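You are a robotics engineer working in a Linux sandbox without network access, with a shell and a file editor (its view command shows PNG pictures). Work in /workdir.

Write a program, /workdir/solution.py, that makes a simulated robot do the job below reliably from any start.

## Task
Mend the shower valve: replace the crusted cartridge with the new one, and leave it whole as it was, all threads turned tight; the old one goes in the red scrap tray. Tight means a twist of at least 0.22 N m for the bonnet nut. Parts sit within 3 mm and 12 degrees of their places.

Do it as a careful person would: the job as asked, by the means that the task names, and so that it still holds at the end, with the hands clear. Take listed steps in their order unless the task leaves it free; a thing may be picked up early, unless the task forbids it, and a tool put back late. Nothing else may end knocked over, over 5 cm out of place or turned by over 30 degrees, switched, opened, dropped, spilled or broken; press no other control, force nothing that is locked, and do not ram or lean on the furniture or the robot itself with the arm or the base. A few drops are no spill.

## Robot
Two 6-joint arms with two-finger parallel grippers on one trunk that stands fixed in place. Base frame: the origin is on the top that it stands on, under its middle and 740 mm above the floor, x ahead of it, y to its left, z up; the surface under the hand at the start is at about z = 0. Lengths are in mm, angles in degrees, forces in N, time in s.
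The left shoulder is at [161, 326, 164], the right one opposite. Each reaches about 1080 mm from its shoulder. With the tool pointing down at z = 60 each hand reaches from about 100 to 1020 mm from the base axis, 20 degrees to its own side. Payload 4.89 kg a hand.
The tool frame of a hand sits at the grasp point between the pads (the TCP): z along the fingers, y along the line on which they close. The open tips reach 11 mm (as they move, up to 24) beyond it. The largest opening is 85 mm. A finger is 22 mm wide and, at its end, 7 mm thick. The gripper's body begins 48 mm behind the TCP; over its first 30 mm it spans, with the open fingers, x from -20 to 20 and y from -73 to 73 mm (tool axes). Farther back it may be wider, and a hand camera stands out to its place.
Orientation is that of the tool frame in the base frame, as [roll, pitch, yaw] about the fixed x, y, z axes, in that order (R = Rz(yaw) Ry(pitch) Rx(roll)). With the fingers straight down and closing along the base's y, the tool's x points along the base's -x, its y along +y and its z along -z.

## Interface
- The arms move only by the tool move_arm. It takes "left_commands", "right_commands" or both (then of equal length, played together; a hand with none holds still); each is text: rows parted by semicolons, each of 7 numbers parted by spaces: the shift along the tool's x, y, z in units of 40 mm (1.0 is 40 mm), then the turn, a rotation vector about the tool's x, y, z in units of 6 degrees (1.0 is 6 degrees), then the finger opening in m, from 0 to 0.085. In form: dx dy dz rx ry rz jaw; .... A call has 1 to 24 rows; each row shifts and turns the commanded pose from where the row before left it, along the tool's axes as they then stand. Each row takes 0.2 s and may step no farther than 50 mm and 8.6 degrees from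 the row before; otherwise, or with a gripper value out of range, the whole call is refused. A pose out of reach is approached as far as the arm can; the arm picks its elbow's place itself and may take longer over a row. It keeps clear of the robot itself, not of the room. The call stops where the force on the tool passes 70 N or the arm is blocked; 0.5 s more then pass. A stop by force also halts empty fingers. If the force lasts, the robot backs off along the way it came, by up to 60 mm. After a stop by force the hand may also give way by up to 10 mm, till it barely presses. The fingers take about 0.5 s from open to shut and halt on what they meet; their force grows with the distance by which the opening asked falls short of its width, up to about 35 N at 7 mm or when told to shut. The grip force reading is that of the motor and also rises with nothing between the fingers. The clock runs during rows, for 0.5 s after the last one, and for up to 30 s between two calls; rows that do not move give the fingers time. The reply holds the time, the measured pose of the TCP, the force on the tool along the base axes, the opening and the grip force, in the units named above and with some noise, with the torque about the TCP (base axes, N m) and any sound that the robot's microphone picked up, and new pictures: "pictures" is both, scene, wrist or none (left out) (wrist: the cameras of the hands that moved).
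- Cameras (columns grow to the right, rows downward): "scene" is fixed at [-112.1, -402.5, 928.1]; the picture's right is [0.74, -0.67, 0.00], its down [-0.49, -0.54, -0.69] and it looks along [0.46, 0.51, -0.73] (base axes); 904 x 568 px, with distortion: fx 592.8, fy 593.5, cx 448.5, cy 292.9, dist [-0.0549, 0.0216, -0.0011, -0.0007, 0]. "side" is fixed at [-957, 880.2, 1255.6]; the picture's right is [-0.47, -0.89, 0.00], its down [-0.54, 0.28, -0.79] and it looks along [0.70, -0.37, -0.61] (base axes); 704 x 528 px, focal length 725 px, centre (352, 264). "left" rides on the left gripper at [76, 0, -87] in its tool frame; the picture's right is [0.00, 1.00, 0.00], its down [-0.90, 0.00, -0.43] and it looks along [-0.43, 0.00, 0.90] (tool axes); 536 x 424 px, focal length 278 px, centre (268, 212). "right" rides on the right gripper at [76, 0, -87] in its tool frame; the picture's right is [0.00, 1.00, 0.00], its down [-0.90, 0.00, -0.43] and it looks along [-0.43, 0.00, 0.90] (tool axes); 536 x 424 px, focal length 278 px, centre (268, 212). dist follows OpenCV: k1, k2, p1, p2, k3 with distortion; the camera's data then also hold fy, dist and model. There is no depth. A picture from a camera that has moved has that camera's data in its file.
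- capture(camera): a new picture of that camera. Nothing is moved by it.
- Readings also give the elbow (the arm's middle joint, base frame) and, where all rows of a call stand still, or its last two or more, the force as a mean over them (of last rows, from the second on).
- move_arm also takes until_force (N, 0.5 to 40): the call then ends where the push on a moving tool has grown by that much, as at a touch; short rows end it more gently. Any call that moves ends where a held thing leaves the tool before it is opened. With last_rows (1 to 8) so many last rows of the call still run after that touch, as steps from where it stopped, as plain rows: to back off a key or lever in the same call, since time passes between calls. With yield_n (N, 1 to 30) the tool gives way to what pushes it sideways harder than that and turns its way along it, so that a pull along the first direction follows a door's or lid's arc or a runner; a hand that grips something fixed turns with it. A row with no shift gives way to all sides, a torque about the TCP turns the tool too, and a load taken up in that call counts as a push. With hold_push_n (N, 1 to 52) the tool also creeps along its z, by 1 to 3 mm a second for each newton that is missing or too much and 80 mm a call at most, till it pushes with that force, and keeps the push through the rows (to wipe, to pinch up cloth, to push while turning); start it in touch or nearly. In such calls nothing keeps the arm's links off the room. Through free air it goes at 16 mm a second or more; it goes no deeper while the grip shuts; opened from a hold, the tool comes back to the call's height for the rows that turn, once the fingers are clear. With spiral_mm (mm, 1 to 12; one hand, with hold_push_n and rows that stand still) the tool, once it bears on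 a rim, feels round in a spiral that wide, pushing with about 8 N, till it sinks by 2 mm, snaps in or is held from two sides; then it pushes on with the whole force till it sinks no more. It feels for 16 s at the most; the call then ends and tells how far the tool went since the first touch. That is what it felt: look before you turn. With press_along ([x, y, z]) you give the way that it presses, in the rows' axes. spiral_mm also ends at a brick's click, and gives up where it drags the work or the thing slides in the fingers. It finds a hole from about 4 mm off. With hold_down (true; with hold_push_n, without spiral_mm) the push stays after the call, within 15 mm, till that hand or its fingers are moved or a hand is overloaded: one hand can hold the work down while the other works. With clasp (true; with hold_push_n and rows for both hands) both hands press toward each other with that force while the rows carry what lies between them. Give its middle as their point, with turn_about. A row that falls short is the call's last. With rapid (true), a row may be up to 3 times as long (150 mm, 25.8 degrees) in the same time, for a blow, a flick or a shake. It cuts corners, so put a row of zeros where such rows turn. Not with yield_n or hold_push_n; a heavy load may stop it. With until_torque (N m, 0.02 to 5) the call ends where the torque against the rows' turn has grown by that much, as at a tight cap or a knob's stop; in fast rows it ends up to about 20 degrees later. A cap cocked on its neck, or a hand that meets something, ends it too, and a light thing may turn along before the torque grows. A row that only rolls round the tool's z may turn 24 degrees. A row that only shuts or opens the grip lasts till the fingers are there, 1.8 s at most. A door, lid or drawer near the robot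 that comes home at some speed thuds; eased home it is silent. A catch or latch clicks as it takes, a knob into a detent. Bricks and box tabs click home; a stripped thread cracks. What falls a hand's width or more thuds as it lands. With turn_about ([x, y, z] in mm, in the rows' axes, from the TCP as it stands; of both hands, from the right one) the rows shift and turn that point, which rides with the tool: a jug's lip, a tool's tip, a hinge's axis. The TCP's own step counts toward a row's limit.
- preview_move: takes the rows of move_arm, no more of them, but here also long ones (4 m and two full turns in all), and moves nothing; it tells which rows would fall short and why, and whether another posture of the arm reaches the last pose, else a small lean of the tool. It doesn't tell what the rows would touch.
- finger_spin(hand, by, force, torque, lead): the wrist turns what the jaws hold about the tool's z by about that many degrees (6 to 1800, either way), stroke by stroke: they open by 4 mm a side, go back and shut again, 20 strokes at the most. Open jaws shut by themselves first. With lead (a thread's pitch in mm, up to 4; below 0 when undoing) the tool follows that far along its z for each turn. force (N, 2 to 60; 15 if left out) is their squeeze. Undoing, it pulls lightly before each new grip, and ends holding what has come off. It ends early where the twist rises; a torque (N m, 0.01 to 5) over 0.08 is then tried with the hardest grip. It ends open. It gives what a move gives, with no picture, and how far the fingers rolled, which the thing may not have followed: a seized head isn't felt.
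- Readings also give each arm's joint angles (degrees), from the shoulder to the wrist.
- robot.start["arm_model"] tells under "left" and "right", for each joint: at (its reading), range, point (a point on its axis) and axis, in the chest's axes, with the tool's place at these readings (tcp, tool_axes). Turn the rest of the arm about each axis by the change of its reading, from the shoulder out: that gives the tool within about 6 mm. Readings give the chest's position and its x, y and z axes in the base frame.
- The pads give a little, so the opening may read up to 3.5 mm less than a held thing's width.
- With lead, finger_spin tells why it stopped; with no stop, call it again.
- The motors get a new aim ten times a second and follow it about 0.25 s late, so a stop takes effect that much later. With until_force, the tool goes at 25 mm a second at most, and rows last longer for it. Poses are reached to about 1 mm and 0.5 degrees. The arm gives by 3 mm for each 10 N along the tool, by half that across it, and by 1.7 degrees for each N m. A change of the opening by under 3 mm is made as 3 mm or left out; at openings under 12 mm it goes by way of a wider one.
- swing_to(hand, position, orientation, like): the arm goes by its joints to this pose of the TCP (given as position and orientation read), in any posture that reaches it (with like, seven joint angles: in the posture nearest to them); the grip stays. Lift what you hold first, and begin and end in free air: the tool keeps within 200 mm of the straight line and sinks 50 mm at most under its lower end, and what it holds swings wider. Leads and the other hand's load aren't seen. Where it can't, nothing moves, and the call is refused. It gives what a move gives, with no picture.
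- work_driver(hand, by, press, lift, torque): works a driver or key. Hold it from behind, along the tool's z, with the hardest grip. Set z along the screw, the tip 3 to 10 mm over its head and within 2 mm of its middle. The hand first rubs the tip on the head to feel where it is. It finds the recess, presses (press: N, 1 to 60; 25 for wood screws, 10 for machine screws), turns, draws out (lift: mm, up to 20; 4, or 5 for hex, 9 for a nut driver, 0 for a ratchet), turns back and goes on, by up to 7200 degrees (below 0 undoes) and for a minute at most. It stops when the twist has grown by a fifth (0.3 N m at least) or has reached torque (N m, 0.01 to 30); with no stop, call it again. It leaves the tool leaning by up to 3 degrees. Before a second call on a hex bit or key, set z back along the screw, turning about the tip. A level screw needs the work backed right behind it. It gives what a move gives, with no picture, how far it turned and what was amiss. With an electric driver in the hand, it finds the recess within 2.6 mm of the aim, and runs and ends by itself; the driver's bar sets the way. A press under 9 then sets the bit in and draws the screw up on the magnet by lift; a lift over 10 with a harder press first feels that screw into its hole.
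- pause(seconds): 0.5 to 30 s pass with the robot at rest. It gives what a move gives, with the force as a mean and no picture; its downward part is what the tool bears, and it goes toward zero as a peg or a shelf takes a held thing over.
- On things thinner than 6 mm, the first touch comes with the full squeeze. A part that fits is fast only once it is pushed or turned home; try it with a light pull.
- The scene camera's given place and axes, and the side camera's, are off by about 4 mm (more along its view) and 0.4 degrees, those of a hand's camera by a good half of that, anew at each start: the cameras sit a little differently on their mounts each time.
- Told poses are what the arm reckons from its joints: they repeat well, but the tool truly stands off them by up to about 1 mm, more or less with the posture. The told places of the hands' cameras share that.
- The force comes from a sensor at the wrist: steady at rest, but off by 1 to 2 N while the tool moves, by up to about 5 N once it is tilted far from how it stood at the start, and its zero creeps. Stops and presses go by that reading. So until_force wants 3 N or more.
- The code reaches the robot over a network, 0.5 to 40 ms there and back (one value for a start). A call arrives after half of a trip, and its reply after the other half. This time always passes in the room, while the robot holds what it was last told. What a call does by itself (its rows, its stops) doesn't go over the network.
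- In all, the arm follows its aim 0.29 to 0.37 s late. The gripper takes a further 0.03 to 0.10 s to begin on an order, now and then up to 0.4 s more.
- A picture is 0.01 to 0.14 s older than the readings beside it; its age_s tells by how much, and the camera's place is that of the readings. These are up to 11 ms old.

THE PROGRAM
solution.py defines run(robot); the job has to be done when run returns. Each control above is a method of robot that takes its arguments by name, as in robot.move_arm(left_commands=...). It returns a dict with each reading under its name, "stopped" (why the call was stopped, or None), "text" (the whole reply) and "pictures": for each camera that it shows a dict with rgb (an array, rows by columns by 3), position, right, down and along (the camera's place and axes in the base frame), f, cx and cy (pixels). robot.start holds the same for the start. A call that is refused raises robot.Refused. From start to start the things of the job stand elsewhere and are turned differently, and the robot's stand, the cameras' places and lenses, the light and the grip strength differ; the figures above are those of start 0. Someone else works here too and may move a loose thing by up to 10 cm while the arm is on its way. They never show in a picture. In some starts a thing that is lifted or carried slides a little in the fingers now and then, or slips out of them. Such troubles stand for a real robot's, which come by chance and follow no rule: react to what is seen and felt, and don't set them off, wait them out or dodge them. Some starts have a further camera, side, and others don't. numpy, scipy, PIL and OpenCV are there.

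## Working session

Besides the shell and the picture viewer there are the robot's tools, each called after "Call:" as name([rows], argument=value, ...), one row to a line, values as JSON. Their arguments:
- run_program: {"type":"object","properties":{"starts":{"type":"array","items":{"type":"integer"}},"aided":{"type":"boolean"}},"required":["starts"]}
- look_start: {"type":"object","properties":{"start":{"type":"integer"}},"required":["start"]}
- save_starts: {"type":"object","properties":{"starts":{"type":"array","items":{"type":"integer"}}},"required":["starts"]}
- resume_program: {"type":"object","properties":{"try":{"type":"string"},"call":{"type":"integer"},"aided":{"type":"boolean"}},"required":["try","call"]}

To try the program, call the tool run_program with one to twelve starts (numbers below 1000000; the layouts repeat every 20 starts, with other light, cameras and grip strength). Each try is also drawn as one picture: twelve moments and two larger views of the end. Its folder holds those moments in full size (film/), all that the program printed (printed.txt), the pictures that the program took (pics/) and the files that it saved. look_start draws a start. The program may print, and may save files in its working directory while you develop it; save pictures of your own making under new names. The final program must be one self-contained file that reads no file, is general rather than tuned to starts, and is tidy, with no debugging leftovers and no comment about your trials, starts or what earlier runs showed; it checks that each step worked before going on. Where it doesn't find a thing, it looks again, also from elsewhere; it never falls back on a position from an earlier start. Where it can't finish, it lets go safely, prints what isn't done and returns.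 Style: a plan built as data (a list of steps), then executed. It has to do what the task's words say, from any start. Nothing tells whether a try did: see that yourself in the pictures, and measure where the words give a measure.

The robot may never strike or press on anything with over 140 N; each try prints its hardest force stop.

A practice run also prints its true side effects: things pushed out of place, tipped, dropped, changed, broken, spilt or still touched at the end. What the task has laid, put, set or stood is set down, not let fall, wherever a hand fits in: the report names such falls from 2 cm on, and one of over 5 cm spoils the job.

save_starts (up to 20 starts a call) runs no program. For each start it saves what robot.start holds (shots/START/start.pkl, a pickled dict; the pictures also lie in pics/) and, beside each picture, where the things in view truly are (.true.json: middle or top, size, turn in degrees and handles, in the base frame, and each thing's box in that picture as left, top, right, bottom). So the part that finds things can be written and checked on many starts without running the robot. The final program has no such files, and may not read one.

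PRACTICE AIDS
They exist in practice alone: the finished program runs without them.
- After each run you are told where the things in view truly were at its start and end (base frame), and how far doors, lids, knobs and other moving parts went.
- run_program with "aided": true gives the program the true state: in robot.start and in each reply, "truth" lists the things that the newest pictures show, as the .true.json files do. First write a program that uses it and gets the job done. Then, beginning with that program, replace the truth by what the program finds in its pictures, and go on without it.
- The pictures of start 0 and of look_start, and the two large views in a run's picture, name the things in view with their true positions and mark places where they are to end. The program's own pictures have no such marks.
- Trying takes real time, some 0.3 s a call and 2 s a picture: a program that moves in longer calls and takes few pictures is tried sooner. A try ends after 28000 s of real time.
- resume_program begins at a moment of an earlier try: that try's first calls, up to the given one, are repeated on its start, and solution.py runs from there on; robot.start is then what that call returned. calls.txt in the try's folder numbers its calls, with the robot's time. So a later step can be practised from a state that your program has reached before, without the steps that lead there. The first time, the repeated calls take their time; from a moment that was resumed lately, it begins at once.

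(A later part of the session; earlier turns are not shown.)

View /workdir/dev/a.png

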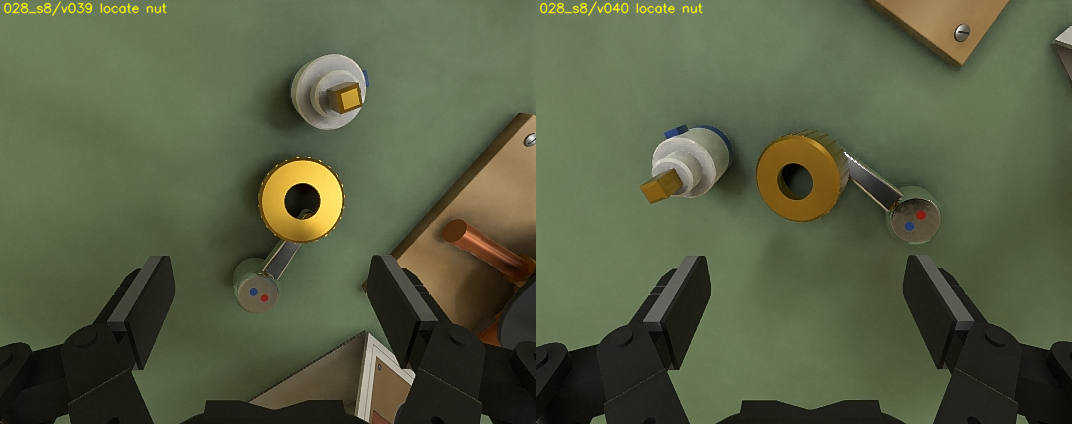

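```bash
cd /workdir && wc -l dev/p*.py dev/spy.py dev/log.py dev/chaos.py dev/c1.py && cat dev/build.sh && cat dev/p1_motion.py
```

```text
  345 dev/p1_motion.py
  380 dev/p2_vision.py
  794 dev/p3_job.py
   22 dev/pk.py
   27 dev/spy.py
   80 dev/log.py
   34 dev/chaos.py
    1 dev/c1.py
 1683 total
#!/bin/bash
cd /workdir; cat dev/p1_motion.py dev/p2_vision.py dev/p3_job.py > solution.py
for f in "$@"; do cat dev/$f.py >> solution.py; done
python3 -c "exec(open('solution.py').read())"
import itertools
from dataclasses import dataclass

import cv2
import numpy as np
from scipy.spatial.transform import Rotation as Rot


class Trouble(Exception):
    """A step did not work; it may be tried again after a new look."""


class OutOfReach(Trouble):
    """The working arm finds no way; the other one may."""


class Blocked(Trouble):
    """The arm has met something, or its own limits."""


# ---------------------------------------------------------------------------------------------
# Poses: 4 x 4 matrices, in mm and degrees
# ---------------------------------------------------------------------------------------------

DOWN = np.diag([-1.0, 1.0, -1.0, 1.0])      # fingers down, the hand camera on the -x side
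inv = np.linalg.inv
norm = np.linalg.norm


def frame(x=0.0, y=0.0, z=0.0, yaw=0.0):
    c, s = np.cos(np.radians(yaw)), np.sin(np.radians(yaw))
    return np.array([[c, -s, 0, x], [s, c, 0, y], [0, 0, 1, z], [0, 0, 0, 1.0]])


def twist(shift=(0, 0, 0), turn=(0, 0, 0)):
    """The pose with that shift and that rotation vector."""
    T = np.eye(4)
    T[:3, :3], T[:3, 3] = cv2.Rodrigues(np.radians(np.array(turn, float)))[0], shift
    return T


def turn_of(T):
    return Rot.from_matrix(T[:3, :3]).as_rotvec(degrees=True)


def yaw_of(T):
    return np.degrees(np.arctan2(-T[0, 1], T[1, 1]))


def tilt_of(T):
    return np.degrees(np.arccos(np.clip(T[2, 2], -1, 1)))


def lean_of(tools):
    """How far a tool pose, or each of a stack of them, points away from straight down."""
    return np.degrees(np.arccos(np.clip(-tools[..., 2, 2], -1, 1)))


def apply(T, points):
    """Points moved by one pose, or by each of a stack of poses."""
    return np.asarray(points, float) @ np.swapaxes(T[..., :3, :3], -1, -2) + T[..., None, :3, 3]


def raised(T, dz):
    return frame(z=dz) @ T


def wrap(degrees):
    return (degrees + 180) % 360 - 180


def lean_and_yaw(T):
    """A tool pose as a turn about the vertical, followed by a lean away from straight down."""
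    axis = np.cross((0, 0, -1), T[:3, 2])
    lean = axis / max(norm(axis), 1e-9) * lean_of(T)
    return lean, yaw_of(twist(turn=-lean) @ T)


def between(a, b, step=35.0, laps=0):
    """Tool poses from a (left out) to b, one for each row; laps takes the yaw the other way round."""
    (lean_a, yaw_a), (lean_b, yaw_b) = lean_and_yaw(a), lean_and_yaw(b)
    sweep, shift = wrap(yaw_b - yaw_a) + 360 * laps, b[:3, 3] - a[:3, 3]
    n = int(np.ceil(max(1, norm(shift) / step, (abs(sweep) + norm(lean_b - lean_a)) / 8)))
    return [twist(a[:3, 3] + t * shift, lean_a + t * (lean_b - lean_a)) @ frame(yaw=yaw_a + t * sweep) @ DOWN
            for t in np.arange(1, n + 1) / n]


# ---------------------------------------------------------------------------------------------
# Clearance: the robot as balls, the things around it as convex solids
# ---------------------------------------------------------------------------------------------

def solid(T, faces):
    """A convex solid from faces (nx, ny, nz, distance) given in the frame T."""
    faces = np.array(faces, float)
    normals = faces[:, :3] @ T[:3, :3].T
    return normals, faces[:, 3] + normals @ T[:3, 3]


def block(T, x0, x1, y0, y1, z0, z1, more=()):
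    return solid(T, [(-1, 0, 0, -x0), (1, 0, 0, x1), (0, -1, 0, -y0), (0, 1, 0, y1),
                     (0, 0, -1, -z0), (0, 0, 1, z1), *more])


def drum(T, r, z0, z1):
    sides = [(np.cos(a), np.sin(a), 0, r) for a in np.radians(np.arange(0, 360, 30))]
    return solid(T, sides + [(0, 0, -1, -z0), (0, 0, 1, z1)])


def distance_to(shape, points):
    return (points @ shape[0].T - shape[1]).max(-1)


def rod(a, b, radius, n):
    """n balls (x, y, z, radius) from a to b."""
    t = np.linspace(0, 1, n)[:, None]
    centres = np.asarray(a, float)[..., None, :] * (1 - t) + np.asarray(b, float)[..., None, :] * t
    return np.concatenate([centres, np.full(centres.shape[:-1] + (1,), float(radius))], -1)


def gap(balls, others):
    """The smallest distance between two sets of balls, for each pose."""
    apart = norm(balls[..., :, None, :3] - others[..., None, :, :3], axis=-1)
    return (apart - balls[..., :, None, 3] - others[..., None, :, 3]).min((-1, -2))


MAST = np.vstack([rod((0, 0, 30), (0, 0, 70), 50, 2), rod((-85, 0, 105), (70, 0, 105), 30, 6),
                  rod((-17, 0, 118), (-162, 0, 768), 24, 18), rod((-140, 0, 810), (-90, 0, 860), 60, 2)])
UPPER_ARM, FOREARM, WRIST_OFFSET, WRIST_LINK, TOOL_LENGTH, SHOULDER_Z = 425.0, 392.0, 134.0, 100.0, 242.0, 164.0
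ROBOT_MARGIN = 14.0
SHOULDER_BALLS = 5          # they move with the first joint alone, and need little margin
OPEN = 85.0


def tip_depth(opening):
    """How far the finger tips reach beyond the TCP."""
    return 24.0 - 13.0 * (opening / OPEN) ** 2.7


def hand_balls(opening):
    half, tip = opening / 2, tip_depth(opening)
    balls = [(0, 0, -80, 36), (0, 0, -120, 46), (0, 0, -160, 46), (0, 0, -200, 42),
             (80, 0, -94, 28), (52, 0, -114, 22), (-48, 0, -108, 22)]
    for s in (-1, 1):
        balls += [(x, s * (half + 3.5), tip - z, 5) for x in (-6, 6) for z in (5, 17)]
        balls += [(0, s * (half + 8), tip - 36, 13), (0, s * (half + 13), tip - 56, 17),
                  (0, s * (40 + half * 0.3), -68, 22)]
    return np.array(balls, float)


class Arm:
    """One arm: its kinematics, its readings and its moves."""

    def __init__(self, robot, side):
        self.robot, self.side = robot, side
        self.hand = 1 if side == 'right' else -1
        self.foot = np.array([*robot.start['arm_model'][side]['point'][0][:2], 0.0])
        self.read(robot.start)
        self.aim = self.pose.copy()         # the commanded pose, which the rows start from
        self.jaw = OPEN                     # the commanded opening
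        self.barred = []                    # tool poses at which it was blocked
        picture = robot.start['pictures'][side]
        camera = np.eye(4)
        camera[:3] = np.transpose([picture[key] for key in ('right', 'down', 'along', 'position')])
        self.mount = inv(self.pose) @ camera    # the hand camera in the tool frame

    def read(self, reply):
        self.reply = reply
        self.pose = np.eye(4)
        self.pose[:3, :3] = Rot.from_euler('xyz', reply[self.side + '_orientation'], degrees=True).as_matrix()
        self.pose[:3, 3] = reply[self.side + '_position']
        self.force = np.array(reply[self.side + '_ft_force'], float)
        self.torque = np.array(reply[self.side + '_torque'], float)
        self.width = reply[self.side + '_gripper_width']
        return reply

    def heading(self, points):
        d = np.asarray(points, float) - self.foot
        reach = np.maximum(np.hypot(d[..., 0], d[..., 1]), WRIST_OFFSET)
        return np.arctan2(d[..., 1], d[..., 0]) - self.hand * np.arcsin(WRIST_OFFSET / reach)

    def posture(self, poses):
        """For a stack of tool poses: balls of the lower and the outer arm, reachability, wrist roll."""
        along, up = poses[:, :3, 2], np.array([0, 0, 1.0])
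        wrist = poses[:, :3, 3] - TOOL_LENGTH * along
        h = self.heading(wrist)
        ahead = np.stack([np.cos(h), np.sin(h), 0 * h], 1)
        left = np.cross(up, ahead)
        inward = self.hand * left
        link = np.cross(along, left)
        bend = norm(link, axis=1)
        link /= np.maximum(bend, 1e-6)[:, None]
        shoulder = np.broadcast_to(self.foot + SHOULDER_Z * up, wrist.shape)
        knuckle = wrist - WRIST_LINK * link - WRIST_OFFSET * inward
        out, rise = ((knuckle - shoulder) * ahead).sum(1), knuckle[:, 2] - SHOULDER_Z
        span = np.hypot(out, rise)
        lean = np.arctan2(out, rise) - np.arccos(np.clip(
            (UPPER_ARM ** 2 + span ** 2 - FOREARM ** 2) / (2 * UPPER_ARM * span), -1, 1))
        elbow = shoulder + UPPER_ARM * (np.sin(lean)[:, None] * ahead + np.cos(lean)[:, None] * up)
        roll = np.degrees(np.arctan2((poses[:, :3, 1] * link).sum(1), -(poses[:, :3, 0] * link).sum(1)))
        reachable = ((span > 128) & (span < 803) & (abs(roll) < 164) & (bend > 0.3) & (abs(np.degrees(h)) < 160)
                     & (norm((wrist - self.foot)[:, :2], axis=1) > WRIST_OFFSET + 25))
        lower = np.concatenate([
            rod(shoulder - 130 * up, shoulder + 20 * up, 62, 4),
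            rod(shoulder + 60 * inward, shoulder + 158 * inward, 61, 4),
            rod(shoulder + 138 * inward, elbow + 138 * inward, 51, 12)], 1)
        outer = np.concatenate([
            rod(elbow + 27 * inward, elbow + 147 * inward, 56, 4),
            rod(elbow + 7 * inward, knuckle + 7 * inward, 42, 10),
            rod(knuckle - 13 * inward, knuckle + 127 * inward, 41, 4),
            rod(wrist - 110 * link, wrist + 10 * link, 41, 4),
            rod(wrist - 20 * along, wrist + 20 * along, 41, 2)], 1)
        return lower, outer, reachable, roll

    def balls(self, poses, local):
        centres = apply(poses, local[:, :3])
        return np.concatenate([centres, np.broadcast_to(local[:, 3:], centres.shape[:2] + (1,))], -1)

    def body(self):
        poses = self.aim[None]
        return np.concatenate([*self.posture(poses)[:2], self.balls(poses, hand_balls(OPEN))], 1)[0]

    def rows(self, poses):
        rows = []
        for a, b in zip([self.aim, *poses], poses):
            step = inv(a) @ b
            rows.append(' '.join('%.6f' % v for v in (*step[:3, 3] / 40, *turn_of(step) / 6, self.jaw / 1000)))
        return {self.side + '_commands': ';'.join(rows)}

    def allowed(self, poses):
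        """Whether the robot itself finds every pose of the path in reach."""
        stride = int(np.ceil(len(poses) / 24))
        try:
            reply = self.robot.preview_move(**self.rows(poses[::-stride][::-1]))
        except self.robot.Refused:
            return True
        return 'fall short' not in reply['text']

    def play(self, poses, **options):
        """Moves through the poses, one row each. True if the move was stopped."""
        for first in range(0, len(poses), 24):
            part = poses[first:first + 24]
            asked = {k: v for k, v in options.items() if k != 'pictures' or first + 24 >= len(poses)}
            reply = self.read(self.robot.move_arm(**self.rows(part), **asked))
            reason = 'the arm fell short' if 'out of reach' in reply['text'] else reply['stopped']
            if reason:
                line, start, self.aim = part[-1][:3, 3] - self.aim[:3, 3], self.aim, self.pose.copy()
                if 'left the tool' in reason:
                    raise Trouble(reason)
                if 'asked' not in reason:
                    self.barred.append(self.pose)
                    raise Blocked(reason)
                if 'until_force' in options:
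                    self.aim = twist((self.pose[:3, 3] - start[:3, 3]) @ line / (line @ line) * line) @ start
                return True
            self.aim = part[-1].copy()
        return False

    def trust_reading(self):
        """In free air the reading corrects the bookkeeping of the commanded pose."""
        error = inv(self.aim) @ self.pose
        self.aim = self.aim @ twist(error[:3, 3] * (1 if norm(error[:3, 3]) > 2 else 0.6), turn_of(error) * 0.35)

    def line(self, goal, step=35.0, **options):
        return self.play(between(self.aim, goal, step), **options)

    def rest(self, rows=2, **options):
        return self.play([self.aim] * rows, **options)

    def grip(self, opening):
        self.jaw = opening
        self.rest(1)


class Room:
    """What the arms must keep clear of, and the ways round it."""

    def __init__(self, arms):
        self.arms = arms
        self.solids = {}                    # name -> list of convex solids
        self.walls = []

    def clearance(self, arm, poses, opening=OPEN, load=None, ignore=()):
        """Spare room at each tool pose; negative where the pose will not do."""
        poses = np.asarray(poses)
        lower, outer, reachable, _ = arm.posture(poses)
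        local = hand_balls(opening)
        fingers = arm.balls(poses, local)
        hand = fingers if load is None else arm.balls(poses, np.vstack([local, np.c_[load, np.full(len(load), 3.0)]]))
        whole = np.concatenate([lower[:, 4:], outer, hand], 1)
        others = [MAST] + [other.body() for other in self.arms if other is not arm]
        spare = np.minimum(gap(np.concatenate([outer[:, -6:], hand], 1), lower), gap(whole, np.vstack(others)))
        low = np.concatenate([outer, fingers], 1)
        spare = np.minimum(spare - ROBOT_MARGIN, 6 * ((low[..., 2] - low[..., 3]).min(1) - 1))
        for shape in self.walls + [shape for name, shapes in self.solids.items() if name not in ignore for shape in shapes]:
            gaps = distance_to(shape, whole[..., :3]) - whole[..., 3]
            spare = np.minimum(spare, np.minimum(4 * gaps[:, :SHOULDER_BALLS].min(1), gaps[:, SHOULDER_BALLS:].min(1) - 4))
        for pose in arm.barred:
            marks = [(0, 0, 0), (80, 0, -90), (0, 0, -TOOL_LENGTH)]
            spare = np.minimum(spare, norm(apply(poses, marks) - apply(pose, marks), axis=2).max(1) - 50)
        return np.where(reachable, spare, -1000.0)

    def sag(self, arm, cruise, floor, opening, load):
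        """The path brought down close to what is under it, so that a load could never fall far."""
        path, sinking = np.array(cruise), np.ones(len(cruise), bool)
        while sinking.any():
            lower = frame(z=-8) @ path
            sinking &= (lower[:, 2, 3] >= floor) & (self.clearance(arm, lower, opening, load) >= 14)
            path[sinking] = lower[sinking]
        rows = np.arange(len(path))
        path[:, 2, 3] = (path[:, 2, 3] - 22 * (abs(rows - rows[:, None]) - 1).clip(0)).max(1)
        return list(path)

    def routes(self, arm, goal, opening, load):
        """Clear paths to the goal as lists of legs, the low and short ones first."""
        start = arm.aim
        ends = self.clearance(arm, [start, goal], opening, load).min()
        rise, distance = goal[2, 3] - start[2, 3], norm(goal[:3, 3] - start[:3, 3])
        lifts = [(0, 0)] + [(max(rise, 0) + dz, max(-rise, 0) + dz) for dz in (0, 30, 70, 130, 200, 300)]
        bows = [np.zeros(3)] + [frame(yaw=a)[:3, 0] * size for size in (80, 160, 260) for a in range(0, 360, 45)]
        ways = sorted(itertools.product(lifts, bows), key=lambda way: min(way[0]) + norm(way[1]))
        step = 35 if load is None else 18

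        def legs_of(cruise):
            before, after = cruise[0][2, 3] > start[2, 3] + 1, cruise[-1][2, 3] > goal[2, 3] + 1
            return [between(start, cruise[0])] * int(before) + [cruise[1:]] + [between(cruise[-1], goal)] * int(after)

        def is_clear(legs, need):
            path = np.array([start, *itertools.chain(*legs)])
            path = np.concatenate([path[1:], (path[1:] + path[:-1]) / 2])
            return self.clearance(arm, path, opening, load).min() >= min(need, ends - 2)

        for need, ((up, down), bow) in itertools.product((8.0, 1.0), ways):
            a, b = raised(start, up), raised(goal, down)
            for laps in (0, 1, -1):
                cruise = [a] + between(a, b, step * (distance + 1) / (distance + 1 + np.pi * norm(bow)), laps)
                cruise = [twist(bow * np.sin(np.pi * k / (len(cruise) - 1))) @ T for k, T in enumerate(cruise)]
                if abs(np.diff(arm.posture(np.array(cruise))[3])).max() < 60:
                    if is_clear(legs_of(cruise), need):
                        if load is not None:
                            floor = np.r_[start[2, 3], np.full(len(cruise) - 2, min(start[2, 3], goal[2, 3])), goal[2, 3]]
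                            low = legs_of(self.sag(arm, cruise, floor, opening, load))
                            if is_clear(low, need):
                                yield low
                        yield legs_of(cruise)
                    break
```

```bash
cd /workdir && cat dev/p2_vision.py
```

```text
# ---------------------------------------------------------------------------------------------
# Shapes of the things. Each stands on its origin; levers, keys and notches point along -x.
# ---------------------------------------------------------------------------------------------

GREEN, OTHER, BRASS, BLUE, RED, WOOD, DARK, WHITE, EDGE, CHROME, ANY = 0, 1, 2, 3, 4, 5, 6, 7, 8, -1, -2
EDGE_BINS = 8


def turned(profile, colours, at=np.eye(4), sides=36):
    """A convex piece from its profile of (radius, z), with a colour for each band."""
    a = (np.arange(sides) + 0.5) * 2 * np.pi / sides
    ring = np.c_[np.cos(a), np.sin(a)] / np.cos(np.pi / sides)
    return np.array([apply(at, np.c_[r * ring, np.full(sides, z)]) for r, z in profile]), colours


def rounded(r, z0, z1, colour, at=np.eye(4), sides=36):
    return turned([(0, z0), (r, z0), (r, z1), (0, z1)], [colour] * 3, at, sides)


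def prism(lower, upper, colour):
    """A convex piece between two polygons that run anticlockwise as seen from the upper one."""
    lower, upper = np.array(lower, float), np.array(upper, float)
    return np.array([0 * lower + lower.mean(0), lower, upper, 0 * upper + upper.mean(0)]), [colour] * 3


def bar(x0, x1, y0, y1, z0, z1, colour):
    return prism(*([(x0, y0, z), (x1, y0, z), (x1, y1, z), (x0, y1, z)] for z in (z0, z1)), colour)


def hidden_by(shape, points, eye, inset=0.25):
    """Which points the convex solid hides from the eye."""
    room = shape[1] - inset - points @ shape[0].T
    rate = (eye - points) @ shape[0].T
    t = room / np.where(abs(rate) < 1e-9, 1e-9, rate)
    return np.where(rate < 0, t, 0).max(1).clip(0) < np.where(rate >= 0, t, 1).min(1).clip(None, 1)


class Shape:
    """Samples of the faces and edges of convex pieces, and what a camera sees of them."""

    def __init__(self, pieces, spacing=3.0):
        self.spacing, self.hulls = spacing, []
        faces, edges = [], []
        for rings, colours in pieces:
            low, high = rings[:-1], rings[1:]
            low2, high2 = np.roll(low, -1, 1), np.roll(high, -1, 1)
            normals = np.cross(high2 - low, high - low2) / 2
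            areas = norm(normals, axis=2)
            normals /= areas[..., None]
            planes = np.c_[normals.reshape(-1, 3), (normals * low).sum(2).ravel()]
            planes = planes[np.unique(planes.round(2) + 0.0, axis=0, return_index=True)[1]]
            self.hulls.append((planes[:, :3], planes[:, 3]))
            for i, j in np.ndindex(areas.shape):
                a, b, c, d = low[i, j], low2[i, j], high[i, j], high2[i, j]
                across, along = self.steps(max(norm(b - a), norm(d - c)), 1.5), self.steps(norm(c - a), 1.5)
                for u, v in itertools.product(across, along):
                    share = 2 * ((1 - v) * norm(b - a) + v * norm(d - c)) / (norm(b - a) + norm(d - c))
                    faces.append([*(1 - v) * (a + u * (b - a)) + v * (c + u * (d - c)), *normals[i, j], colours[i],
                                  share * areas[i, j] / len(across) / len(along)])
                for end, other in ((c, (i, j - 1)), (b, (i - 1, j)))[:2 if i else 1]:
                    steps = self.steps(norm(end - a), 1)
                    edges += [[*a + t * (end - a), *(end - a) / len(steps), *normals[i, j], *normals[other],
                               colours[i], colours[other[0]]] for t in steps]
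        self.faces, self.edges = np.array(faces), np.array(edges)
        self.corners = np.unique(np.vstack([rings.reshape(-1, 3) for rings, _ in pieces]).round(2), axis=0)
        self.middle = (self.corners.min(0) + self.corners.max(0)) / 2

    def resting(self, turn):
        """The pose with that turn whose middle is over the origin and whose lowest point is at z = 0."""
        x, y, _ = apply(turn, [self.middle])[0]
        return frame(-x, -y, -apply(turn, self.corners)[:, 2].min()) @ turn

    def steps(self, length, scale):
        n = int(np.ceil(length / self.spacing / scale))
        return (np.arange(n) + 0.5) / n

    def shown(self, points, eye):
        return ~np.any([hidden_by(hull, points, eye) for hull in self.hulls], 0)

    @staticmethod
    def looks(colours, normals, rays, up):
        """Chrome that mirrors the bench looks green; chrome that mirrors the room does not."""
        mirrored = (2 * (normals * rays).sum(1)[:, None] * normals - rays) @ up
        return np.where(colours == CHROME, np.where(mirrored > 0.05, OTHER, ANY), colours).astype(int)

    def contour(self, pose, eye):
        """The visible edges: points, steps along them, the colours on both sides, outward directions."""
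        eye, up = apply(inv(pose), [eye])[0], pose[2, :3]
        points, steps, n1, n2, (c1, c2) = *np.split(self.edges[:, :12], 4, 1), self.edges[:, 12:].T
        rays = (eye - points) / norm(eye - points, axis=1)[:, None]
        front1, front2 = (n1 * rays).sum(1) > 0, (n2 * rays).sum(1) > 0
        c1, c2 = (np.where(front, self.looks(c, n, rays, up), ANY) for front, c, n in ((front1, c1, n1), (front2, c2, n2)))
        crease = front1 & front2 & (((n1 * n2).sum(1) < 0.87) | (self.edges[:, 12] != self.edges[:, 13]))
        keep = np.flatnonzero(((front1 != front2) | crease) & ((c1 != ANY) | (c2 != ANY)))
        keep = keep[self.shown(points[keep], eye)]
        points, steps, rays = points[keep], steps[keep], rays[keep]
        outward = np.cross(steps, rays)
        lengths = norm(outward, axis=1)
        outward *= (np.sign((outward * (n1 + n2)[keep]).sum(1)) / np.maximum(lengths, 1e-6))[:, None]
        beside = points + self.spacing * outward
        outline = ~crease[keep] & self.shown(beside + 2 * (points - eye), eye)
        weights = lengths * np.where(crease[keep] & (c1 == c2)[keep], 0.35, 1)
        return apply(pose, points), steps @ pose[:3, :3].T, weights, apply(pose, beside), outline

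    def surface(self, pose, eye):
        """The visible face samples: points, colours and apparent areas."""
        eye = apply(inv(pose), [eye])[0]
        points, normals, (colours, areas) = self.faces[:, :3], self.faces[:, 3:6], self.faces[:, 6:].T
        rays = (eye - points) / norm(eye - points, axis=1)[:, None]
        colours, areas = self.looks(colours, normals, rays, pose[2, :3]), areas * (normals * rays).sum(1)
        keep = np.flatnonzero((areas > 0) & (colours != ANY))
        keep = keep[::1 + len(keep) // 400]
        keep = keep[self.shown(points[keep], eye)]
        return apply(pose, points[keep]), colours[keep], areas[keep]


def cartridge(body, band, stem):
    return Shape([
        turned([(0, 0), (15.5, 0), (17.5, 2), (17.5, 13.2), (17.5, 45.5), (16, 46.2), (0, 46.2)],
               [body, body, band, body, body, body]),
        turned([(0, 45), (10.5, 45), (10.5, 61.1), (9, 61.8), (0, 61.8)], [body] * 4, sides=24),
        turned([(0, 61), (4.45, 61), (4.45, 80.9), (3.05, 82.4), (0, 82.4)], [stem] * 4, sides=4),
        bar(-21, -16, -3.9, 3.9, 21.6, 38, band)])


SHAPES = {
    'handle': Shape([
        turned([(0, 0), (7, 0), (18, 0), (17.4, 26.8), (15, 32.4), (0, 32.4)], [DARK] + [CHROME] * 4),
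        prism(*([(-73, -5.3, z), (-15, -7.7, z), (-15, 7.7, z), (-73, 5.3, z)] for z in (20, 28)), CHROME),
        rounded(2.8, 30, 32.6, BLUE, frame(y=-5), 12), rounded(2.8, 30, 32.6, RED, frame(y=5), 12)]),
    'sleeve': Shape([turned([(0, 0), (28, 0), (30, 0), (30, 40.6), (28.5, 43.1), (11.8, 44.3), (0, 44.3)],
                            [ANY, CHROME, CHROME, CHROME, CHROME, ANY])]),
    'nut': Shape([turned([(0, 0), (22.5, 0), (27, 0), (27, 29.8), (25, 32.3), (11.3, 32.3), (0, 32.3)],
                         [ANY, BRASS, BRASS, BRASS, BRASS, ANY])]),
    'old cartridge': cartridge(OTHER, DARK, ANY),
    'new cartridge': cartridge(WHITE, BLUE, BRASS),
    'valve': Shape([bar(-84.85, 84.85, -119.8, 119.8, 0, 12.3, WOOD), rounded(59.8, 48, 50, DARK, sides=72)], 6),
    'tray': Shape([bar(-80, 80, -65, 65, 0, 30, RED)], 6),
    'leaflet': Shape([prism(*([(0, y, 0), (193, y, 0), (150, y, 265)] for y in (210, -210)), OTHER)], 16),
}


# ---------------------------------------------------------------------------------------------
# Pictures of the hand cameras, and the fitting of shapes to them
# ---------------------------------------------------------------------------------------------

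def ramp(values, low, high):
    return np.clip((values - low) / (high - low), 0, 1)


def sample(image, uv, interpolation=cv2.INTER_LINEAR):
    uv = np.asarray(uv, np.float32)
    return cv2.remap(image, uv[..., 0], uv[..., 1], interpolation, borderMode=cv2.BORDER_REPLICATE)


class View:
    """A picture of a hand camera, with a map for each colour and each direction of edges."""

    def __init__(self, arm, picture, robot_balls):
        self.arm, self.tool = arm, arm.pose.copy()
        self.f, self.centre = picture['f'], np.array([picture['cx'], picture['cy']]) - 0.5
        rgb = picture['rgb'].astype(np.float32)
        self.tones = cv2.GaussianBlur(np.sqrt(rgb + 4), (0, 0), 0.7)
        self.open = np.zeros(rgb.shape[:2], np.uint8)
        self.open[3:-3, 3:-3] = 1
        self.mask_robot(robot_balls, arm.width)
        self.maps = np.array(self.colour_maps(rgb) + self.edge_maps(), np.float32)

    @property
    def camera(self):
        return self.tool @ self.arm.mount

    @property
    def eye(self):
        return self.camera[:3, 3]

    def project(self, points, camera=None):
        local = apply(inv(self.camera if camera is None else camera), points)
        return local[..., :2] / np.maximum(local[..., 2:], 1) * self.f + self.centre

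    def pixels(self, uv):
        h, w = self.open.shape
        return np.rint(uv[..., 1].clip(0, h - 1)).astype(int), np.rint(uv[..., 0].clip(0, w - 1)).astype(int)

    def sees(self, points):
        return self.open[self.pixels(self.project(points))] > 0

    def mask_robot(self, balls, opening):
        half, tip = opening / 2, tip_depth(opening)
        outlines = [apply(self.tool, list(itertools.product((-20, 20), (-24, 24), (-50, -85))))]
        for s in (-1, 1):
            for corners in ([(-0.5, tip), (8, tip), (-0.5, tip - 38), (14, tip - 22)],
                            [(1, tip - 38), (16, tip - 22), (50 - half * 0.4, -52), (55 - half * 0.4, -85), (14 - half, -85)],
                            [(-half, -60), (20, -60), (20, -85), (-half, -85)]):
                outlines.append(apply(self.tool, [(x, s * (half + y), z) for y, z in corners for x in (-11, 12)]))
        around = np.array(list(itertools.product((-1, 0, 1), repeat=3)), float)
        around = around[around.any(1)] / norm(around[around.any(1)], axis=1)[:, None]
        depth = apply(inv(self.camera), balls[:, :3])[:, 2]
        outlines += [ball[:3] + 1.1 * ball[3] * around for ball in balls[depth > balls[:, 3] * 1.2 + 10]]
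        for points in outlines:
            cv2.fillConvexPoly(self.open, cv2.convexHull(self.project(points).clip(-3000, 3000).astype(np.int32)), 0)

    def colour_maps(self, rgb):
        r, g, b = np.moveaxis(np.log(cv2.GaussianBlur(rgb, (0, 0), 0.8) + 6), 2, 0)
        warm, cool = r - g, b - g
        greenish = (warm < -0.08) & (cool < -0.08) & (self.open > 0)
        bench = [np.median(c[greenish]) for c in (warm, cool, g)] if greenish.sum() > 3000 else (-0.25, -0.25, 4.7)
        warm, cool, light = warm - bench[0], cool - bench[1], g - bench[2]
        green = ramp(np.maximum(warm, cool), 0.17, 0.08) * ramp(cool, -0.45, -0.25)
        brass = ramp(warm - cool, 0.4, 0.8) * ramp(cool, -0.1, -0.4)
        blue = ramp(cool - warm, 0.2, 0.5)
        red = ramp(warm, 0.55, 0.8) * ramp(cool, -0.1, 0.1)
        wood = ramp(warm, 0.3, 0.42) * ramp(warm, 0.95, 0.75) * ramp(cool, 0.1, 0)
        dark = ramp(light, -0.2, -0.6) * (1 - green) * (1 - red)
        white = (1 - green) * ramp(abs(warm - cool), 0.4, 0.2) * ramp(light, -0.8, -0.4)
        return [green, (1 - green) * (1 - brass) * (1 - red), brass, blue, red, wood, dark, white]

    def edge_maps(self):
        gx, gy = (cv2.Sobel(self.tones, cv2.CV_32F, *order, scale=1 / 8) for order in ((1, 0), (0, 1)))
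        xx, xy, yy = (gx * gx).sum(2), (gx * gy).sum(2), (gy * gy).sum(2)
        maps = []
        for a in np.arange(EDGE_BINS) * np.pi / EDGE_BINS:
            across = (np.sin(a) ** 2 * xx - 2 * np.sin(a) * np.cos(a) * xy + np.cos(a) ** 2 * yy).clip(0)
            response = ramp(np.sqrt(across), 0.12, 0.45) * (across / (xx + yy + 1e-6)) ** 5
            maps.append(cv2.GaussianBlur(cv2.dilate(response.astype(np.float32), np.ones((3, 3))), (0, 0), 0.8))
        return maps

    def directions(self, points, steps):
        along = self.project(points + 0.1 * steps) - self.project(points)
        return along / np.maximum(norm(along, axis=1), 1e-9)[:, None]

    def find_edges(self, points, steps, reach):
        """The picture's edges nearest to the given ones: places, normals and how distinct they are."""
        uv, along = self.project(points), self.directions(points, steps)
        across = along[:, ::-1] * (1, -1)
        offsets = np.arange(-reach - 0.75, reach + 0.76, 0.25)
        lines = uv[:, None] + offsets[:, None] * across[:, None]
        profile = sum(sample(self.tones, lines + k * along[:, None], cv2.INTER_CUBIC) for k in (-1.5, 0, 1.5)) / 3
        slope, offsets = norm(profile[:, 4:] - profile[:, :-4], axis=2), offsets[2:-2]
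        a, b, c = slope[:, :-2], slope[:, 1:-1], slope[:, 2:]
        merit = ((b >= a) & (b > c)) * np.sqrt(b) * np.exp(-0.7 * (offsets[1:-1] / reach) ** 2)
        i, k = np.arange(len(uv)), merit.argmax(1)
        offset = offsets[k + 1] + 0.125 * (a - c)[i, k] / np.minimum((a - 2 * b + c)[i, k], -1e-6)
        trust = ramp(b[i, k], 0.12, 0.5) * (merit[i, k] > 0) * self.open[self.pixels(uv)]
        return uv + np.where(trust > 0, offset, 0)[:, None] * across, across, trust


def unblocked(points, eye, blockers, inset=0.0):
    return ~np.any([np.zeros(len(points), bool)] + [hidden_by(shape, points, eye, inset) for shape in blockers], 0)


def match(shape, pose, views, shifts=np.zeros((1, 3)), blockers=(), most=400, ground=GREEN):
    """How well the views show the shape's edges, its colours and the ground round it (0 to 1), for each shift."""
    total, count, whole = np.zeros((3, len(shifts))), np.zeros((3, len(shifts))), np.full((3, 1), 1e-9)
    for view in views:
        points, steps, lengths, beside, outline = shape.contour(pose, view.eye)
        along = view.directions(points, steps)
        bins = np.rint(np.arctan2(along[:, 1], along[:, 0]) / np.pi * EDGE_BINS).astype(int) % EDGE_BINS
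        patches, colours, areas = shape.surface(pose, view.eye)
        groups = [(points, EDGE + bins, lengths), (patches, colours, areas / np.sqrt(np.bincount(colours, areas)[colours])),
                  (beside[outline], np.full(outline.sum(), ground), lengths[outline])]
        for k, (probes, channels, weights) in enumerate(groups):
            if len(probes) > most:
                picked = np.searchsorted(np.cumsum(weights), (np.arange(most) + 0.5) / most * weights.sum())
                probes, channels, weights = probes[picked], channels[picked], np.full(most, weights.sum() / most)
            rows, columns = view.pixels(view.project(probes + shifts[:, None]))
            seen = view.open[rows, columns] * (weights * unblocked(probes, view.eye, blockers))
            total[k] += (view.maps[channels, rows, columns] * seen).sum(1)
            count[k] += seen.sum(1)
            whole[k] += weights.sum() / len(views)
    return total / np.maximum(count, 0.45 * whole)


def likeness(shape, pose, views, blockers=()):
    edges, colour, _ = match(shape, pose, views, blockers=blockers)[:, 0]
    return float(edges ** 0.6 * colour ** 0.4)


def fit(shape, pose, views, spread, pivot, blockers=(), reaches=(6, 4, 2.5, 1.5), calibrate=False):
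    """The pose that lays the shape's edges on those of the views.

    spread tells how far it may be from the given one, along and about the axes of the frame pivot.
    With calibrate, the mount of the camera is corrected along with it.
    """
    arm, mount, back = views[0].arm, views[0].arm.mount, inv(pivot)
    spread = np.array([*spread, *((3, 3, 3, 0.5, 0.5, 0.5) if calibrate else ())], float)
    x = np.zeros(len(spread))

    def move(x):
        return pivot @ twist(x[:3], x[3:6]) @ back

    def mounted(x):
        return mount @ twist(x[6:9], x[9:]) if calibrate else mount

    for reach in reaches:
        pairs = []
        for view in views:
            points, steps, lengths, _, _ = shape.contour(move(x) @ pose, view.eye)
            keep = view.sees(points) & unblocked(points, view.eye, blockers)
            if keep.any():
                places, normals, trust = view.find_edges(points[keep], steps[keep], reach)
                pairs.append((view, apply(inv(move(x)), points[keep]), places, normals, trust * lengths[keep] / shape.spacing))
        if not pairs:
            break

        def errors(x):
            return np.concatenate([((view.project(apply(move(x), points), view.tool @ mounted(x)) - places) * normals).sum(1)
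                                   for view, points, places, normals, _ in pairs])

        for _ in range(4):
            e = errors(x)
            slopes = np.array([errors(x + 0.01 * d) - e for d in np.eye(len(x))]) / 0.01
            weights = np.concatenate([pair[4] for pair in pairs]) / (1 + (3 * e / reach) ** 2) / (0.5 * reach) ** 2
            x = x - np.linalg.solve((slopes * weights) @ slopes.T + np.diag(spread ** -2), (slopes * weights) @ e + x / spread ** 2)
        arm.mount = mounted(x)
    return move(x) @ pose


def grid(x0, x1, y0, y1, step, z=0.0):
    return np.array(list(itertools.product(np.arange(x0, x1 + 1e-6, step), np.arange(y0, y1 + 1e-6, step), [z])))


def search(shape, rests, places, views, blockers=(), tries=8, play=0.5, ground=GREEN):
    """Likenesses and poses of the best fits among the resting poses at the places; play lets them rise and tilt."""
    for view in views:
        probes = places + (0, 0, apply(rests[0], [shape.middle])[0, 2])
        rows, columns = view.pixels(view.project(probes))
        reach = int(14 * view.f / (view.eye[2] - probes[0, 2])) | 1 if len(places) else 1
        bare = cv2.erode(view.maps[GREEN], np.ones((reach, reach)))[rows, columns] > 0.5
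        places = places[~(bare & (view.open[rows, columns] > 0))]
    tiles = np.unique((places[:, :2] - places[:, :2].min(0, initial=1e4)) // (50 * shape.spacing), axis=0, return_inverse=True)[1].ravel()
    rough = []
    for tile in (places[tiles == k] for k in np.unique(tiles)):
        for rest in rests:
            edges, colour, around = match(shape, twist(tile.mean(0)) @ rest, views, tile - tile.mean(0), (), 40, max(ground, 0))
            scores = colour * (edges ** 2 if ground == ANY else (edges + 0.5) * (around + 0.15))
            rough.append((scores.max(), twist(tile[scores.argmax()]) @ rest))
    fits = []
    for _, pose in sorted(rough, key=lambda found: -found[0])[:tries]:
        pivot = twist(apply(pose, [shape.middle])[0])
        pose = fit(shape, pose, views, (10, 10, play, play, play, 10), pivot, blockers, (8, 5, 3, 2))
        fits.append((likeness(shape, pose, views, blockers), pose))
    return fits


def best(fits):
    return max(fits, key=lambda found: found[0], default=(0.0, None))


def held_pose(shape, pose, view):
    """For a held part: its likeness near the given pose, and the likeness and pose of the best fit after a slide."""
    tool = view.tool

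    def refined(pose, spread):
        pivot = twist(apply(pose, [shape.middle])[0] - tool[:3, 3]) @ tool
        pose = fit(shape, pose, [view], spread, pivot, reaches=(5, 3, 2, 1.5))
        return likeness(shape, pose, [view]), pose

    slides = grid(-9, 9, -16.5, 18, 1.5)[:, [0, 2, 1]] @ tool[:3, :3].T
    rough = []
    for swing in range(-18, 19, 6):
        swung = tool @ twist((0, 0, 12), (0, swing, 0)) @ inv(tool) @ pose
        edges, colour, _ = match(shape, swung, [view], slides, most=120)
        scores = edges ** 0.6 * colour ** 0.4
        rough.append((scores.max(), twist(slides[scores.argmax()]) @ swung))
    fits = [refined(start, (3, 0.7, 3, 1, 6, 5)) for _, start in sorted(rough, key=lambda found: -found[0])[:3]]
    return refined(pose, (1.5, 0.5, 1.5, 0.3, 1.5, 3))[0], best(fits)


def key_shows(pose, views, blockers):
    """How blue the views are where the new cartridge would have its key (0 to 1)."""
    probes = np.array([(-21.1, y, z) for y in (-2, 0, 2) for z in (28, 31, 34, 37)] + [(-19.5, y, 38.1) for y in (-2, 0, 2)])
    blue = [np.full(3, 0.3)]
    for view in views:
        points = apply(pose, probes[SHAPES['new cartridge'].shown(probes, apply(inv(pose), [view.eye])[0])])
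        points = points[view.sees(points) & unblocked(points, view.eye, blockers)]
        blue.append(view.maps[BLUE][view.pixels(view.project(points))])
    return np.concatenate(blue).mean()
```

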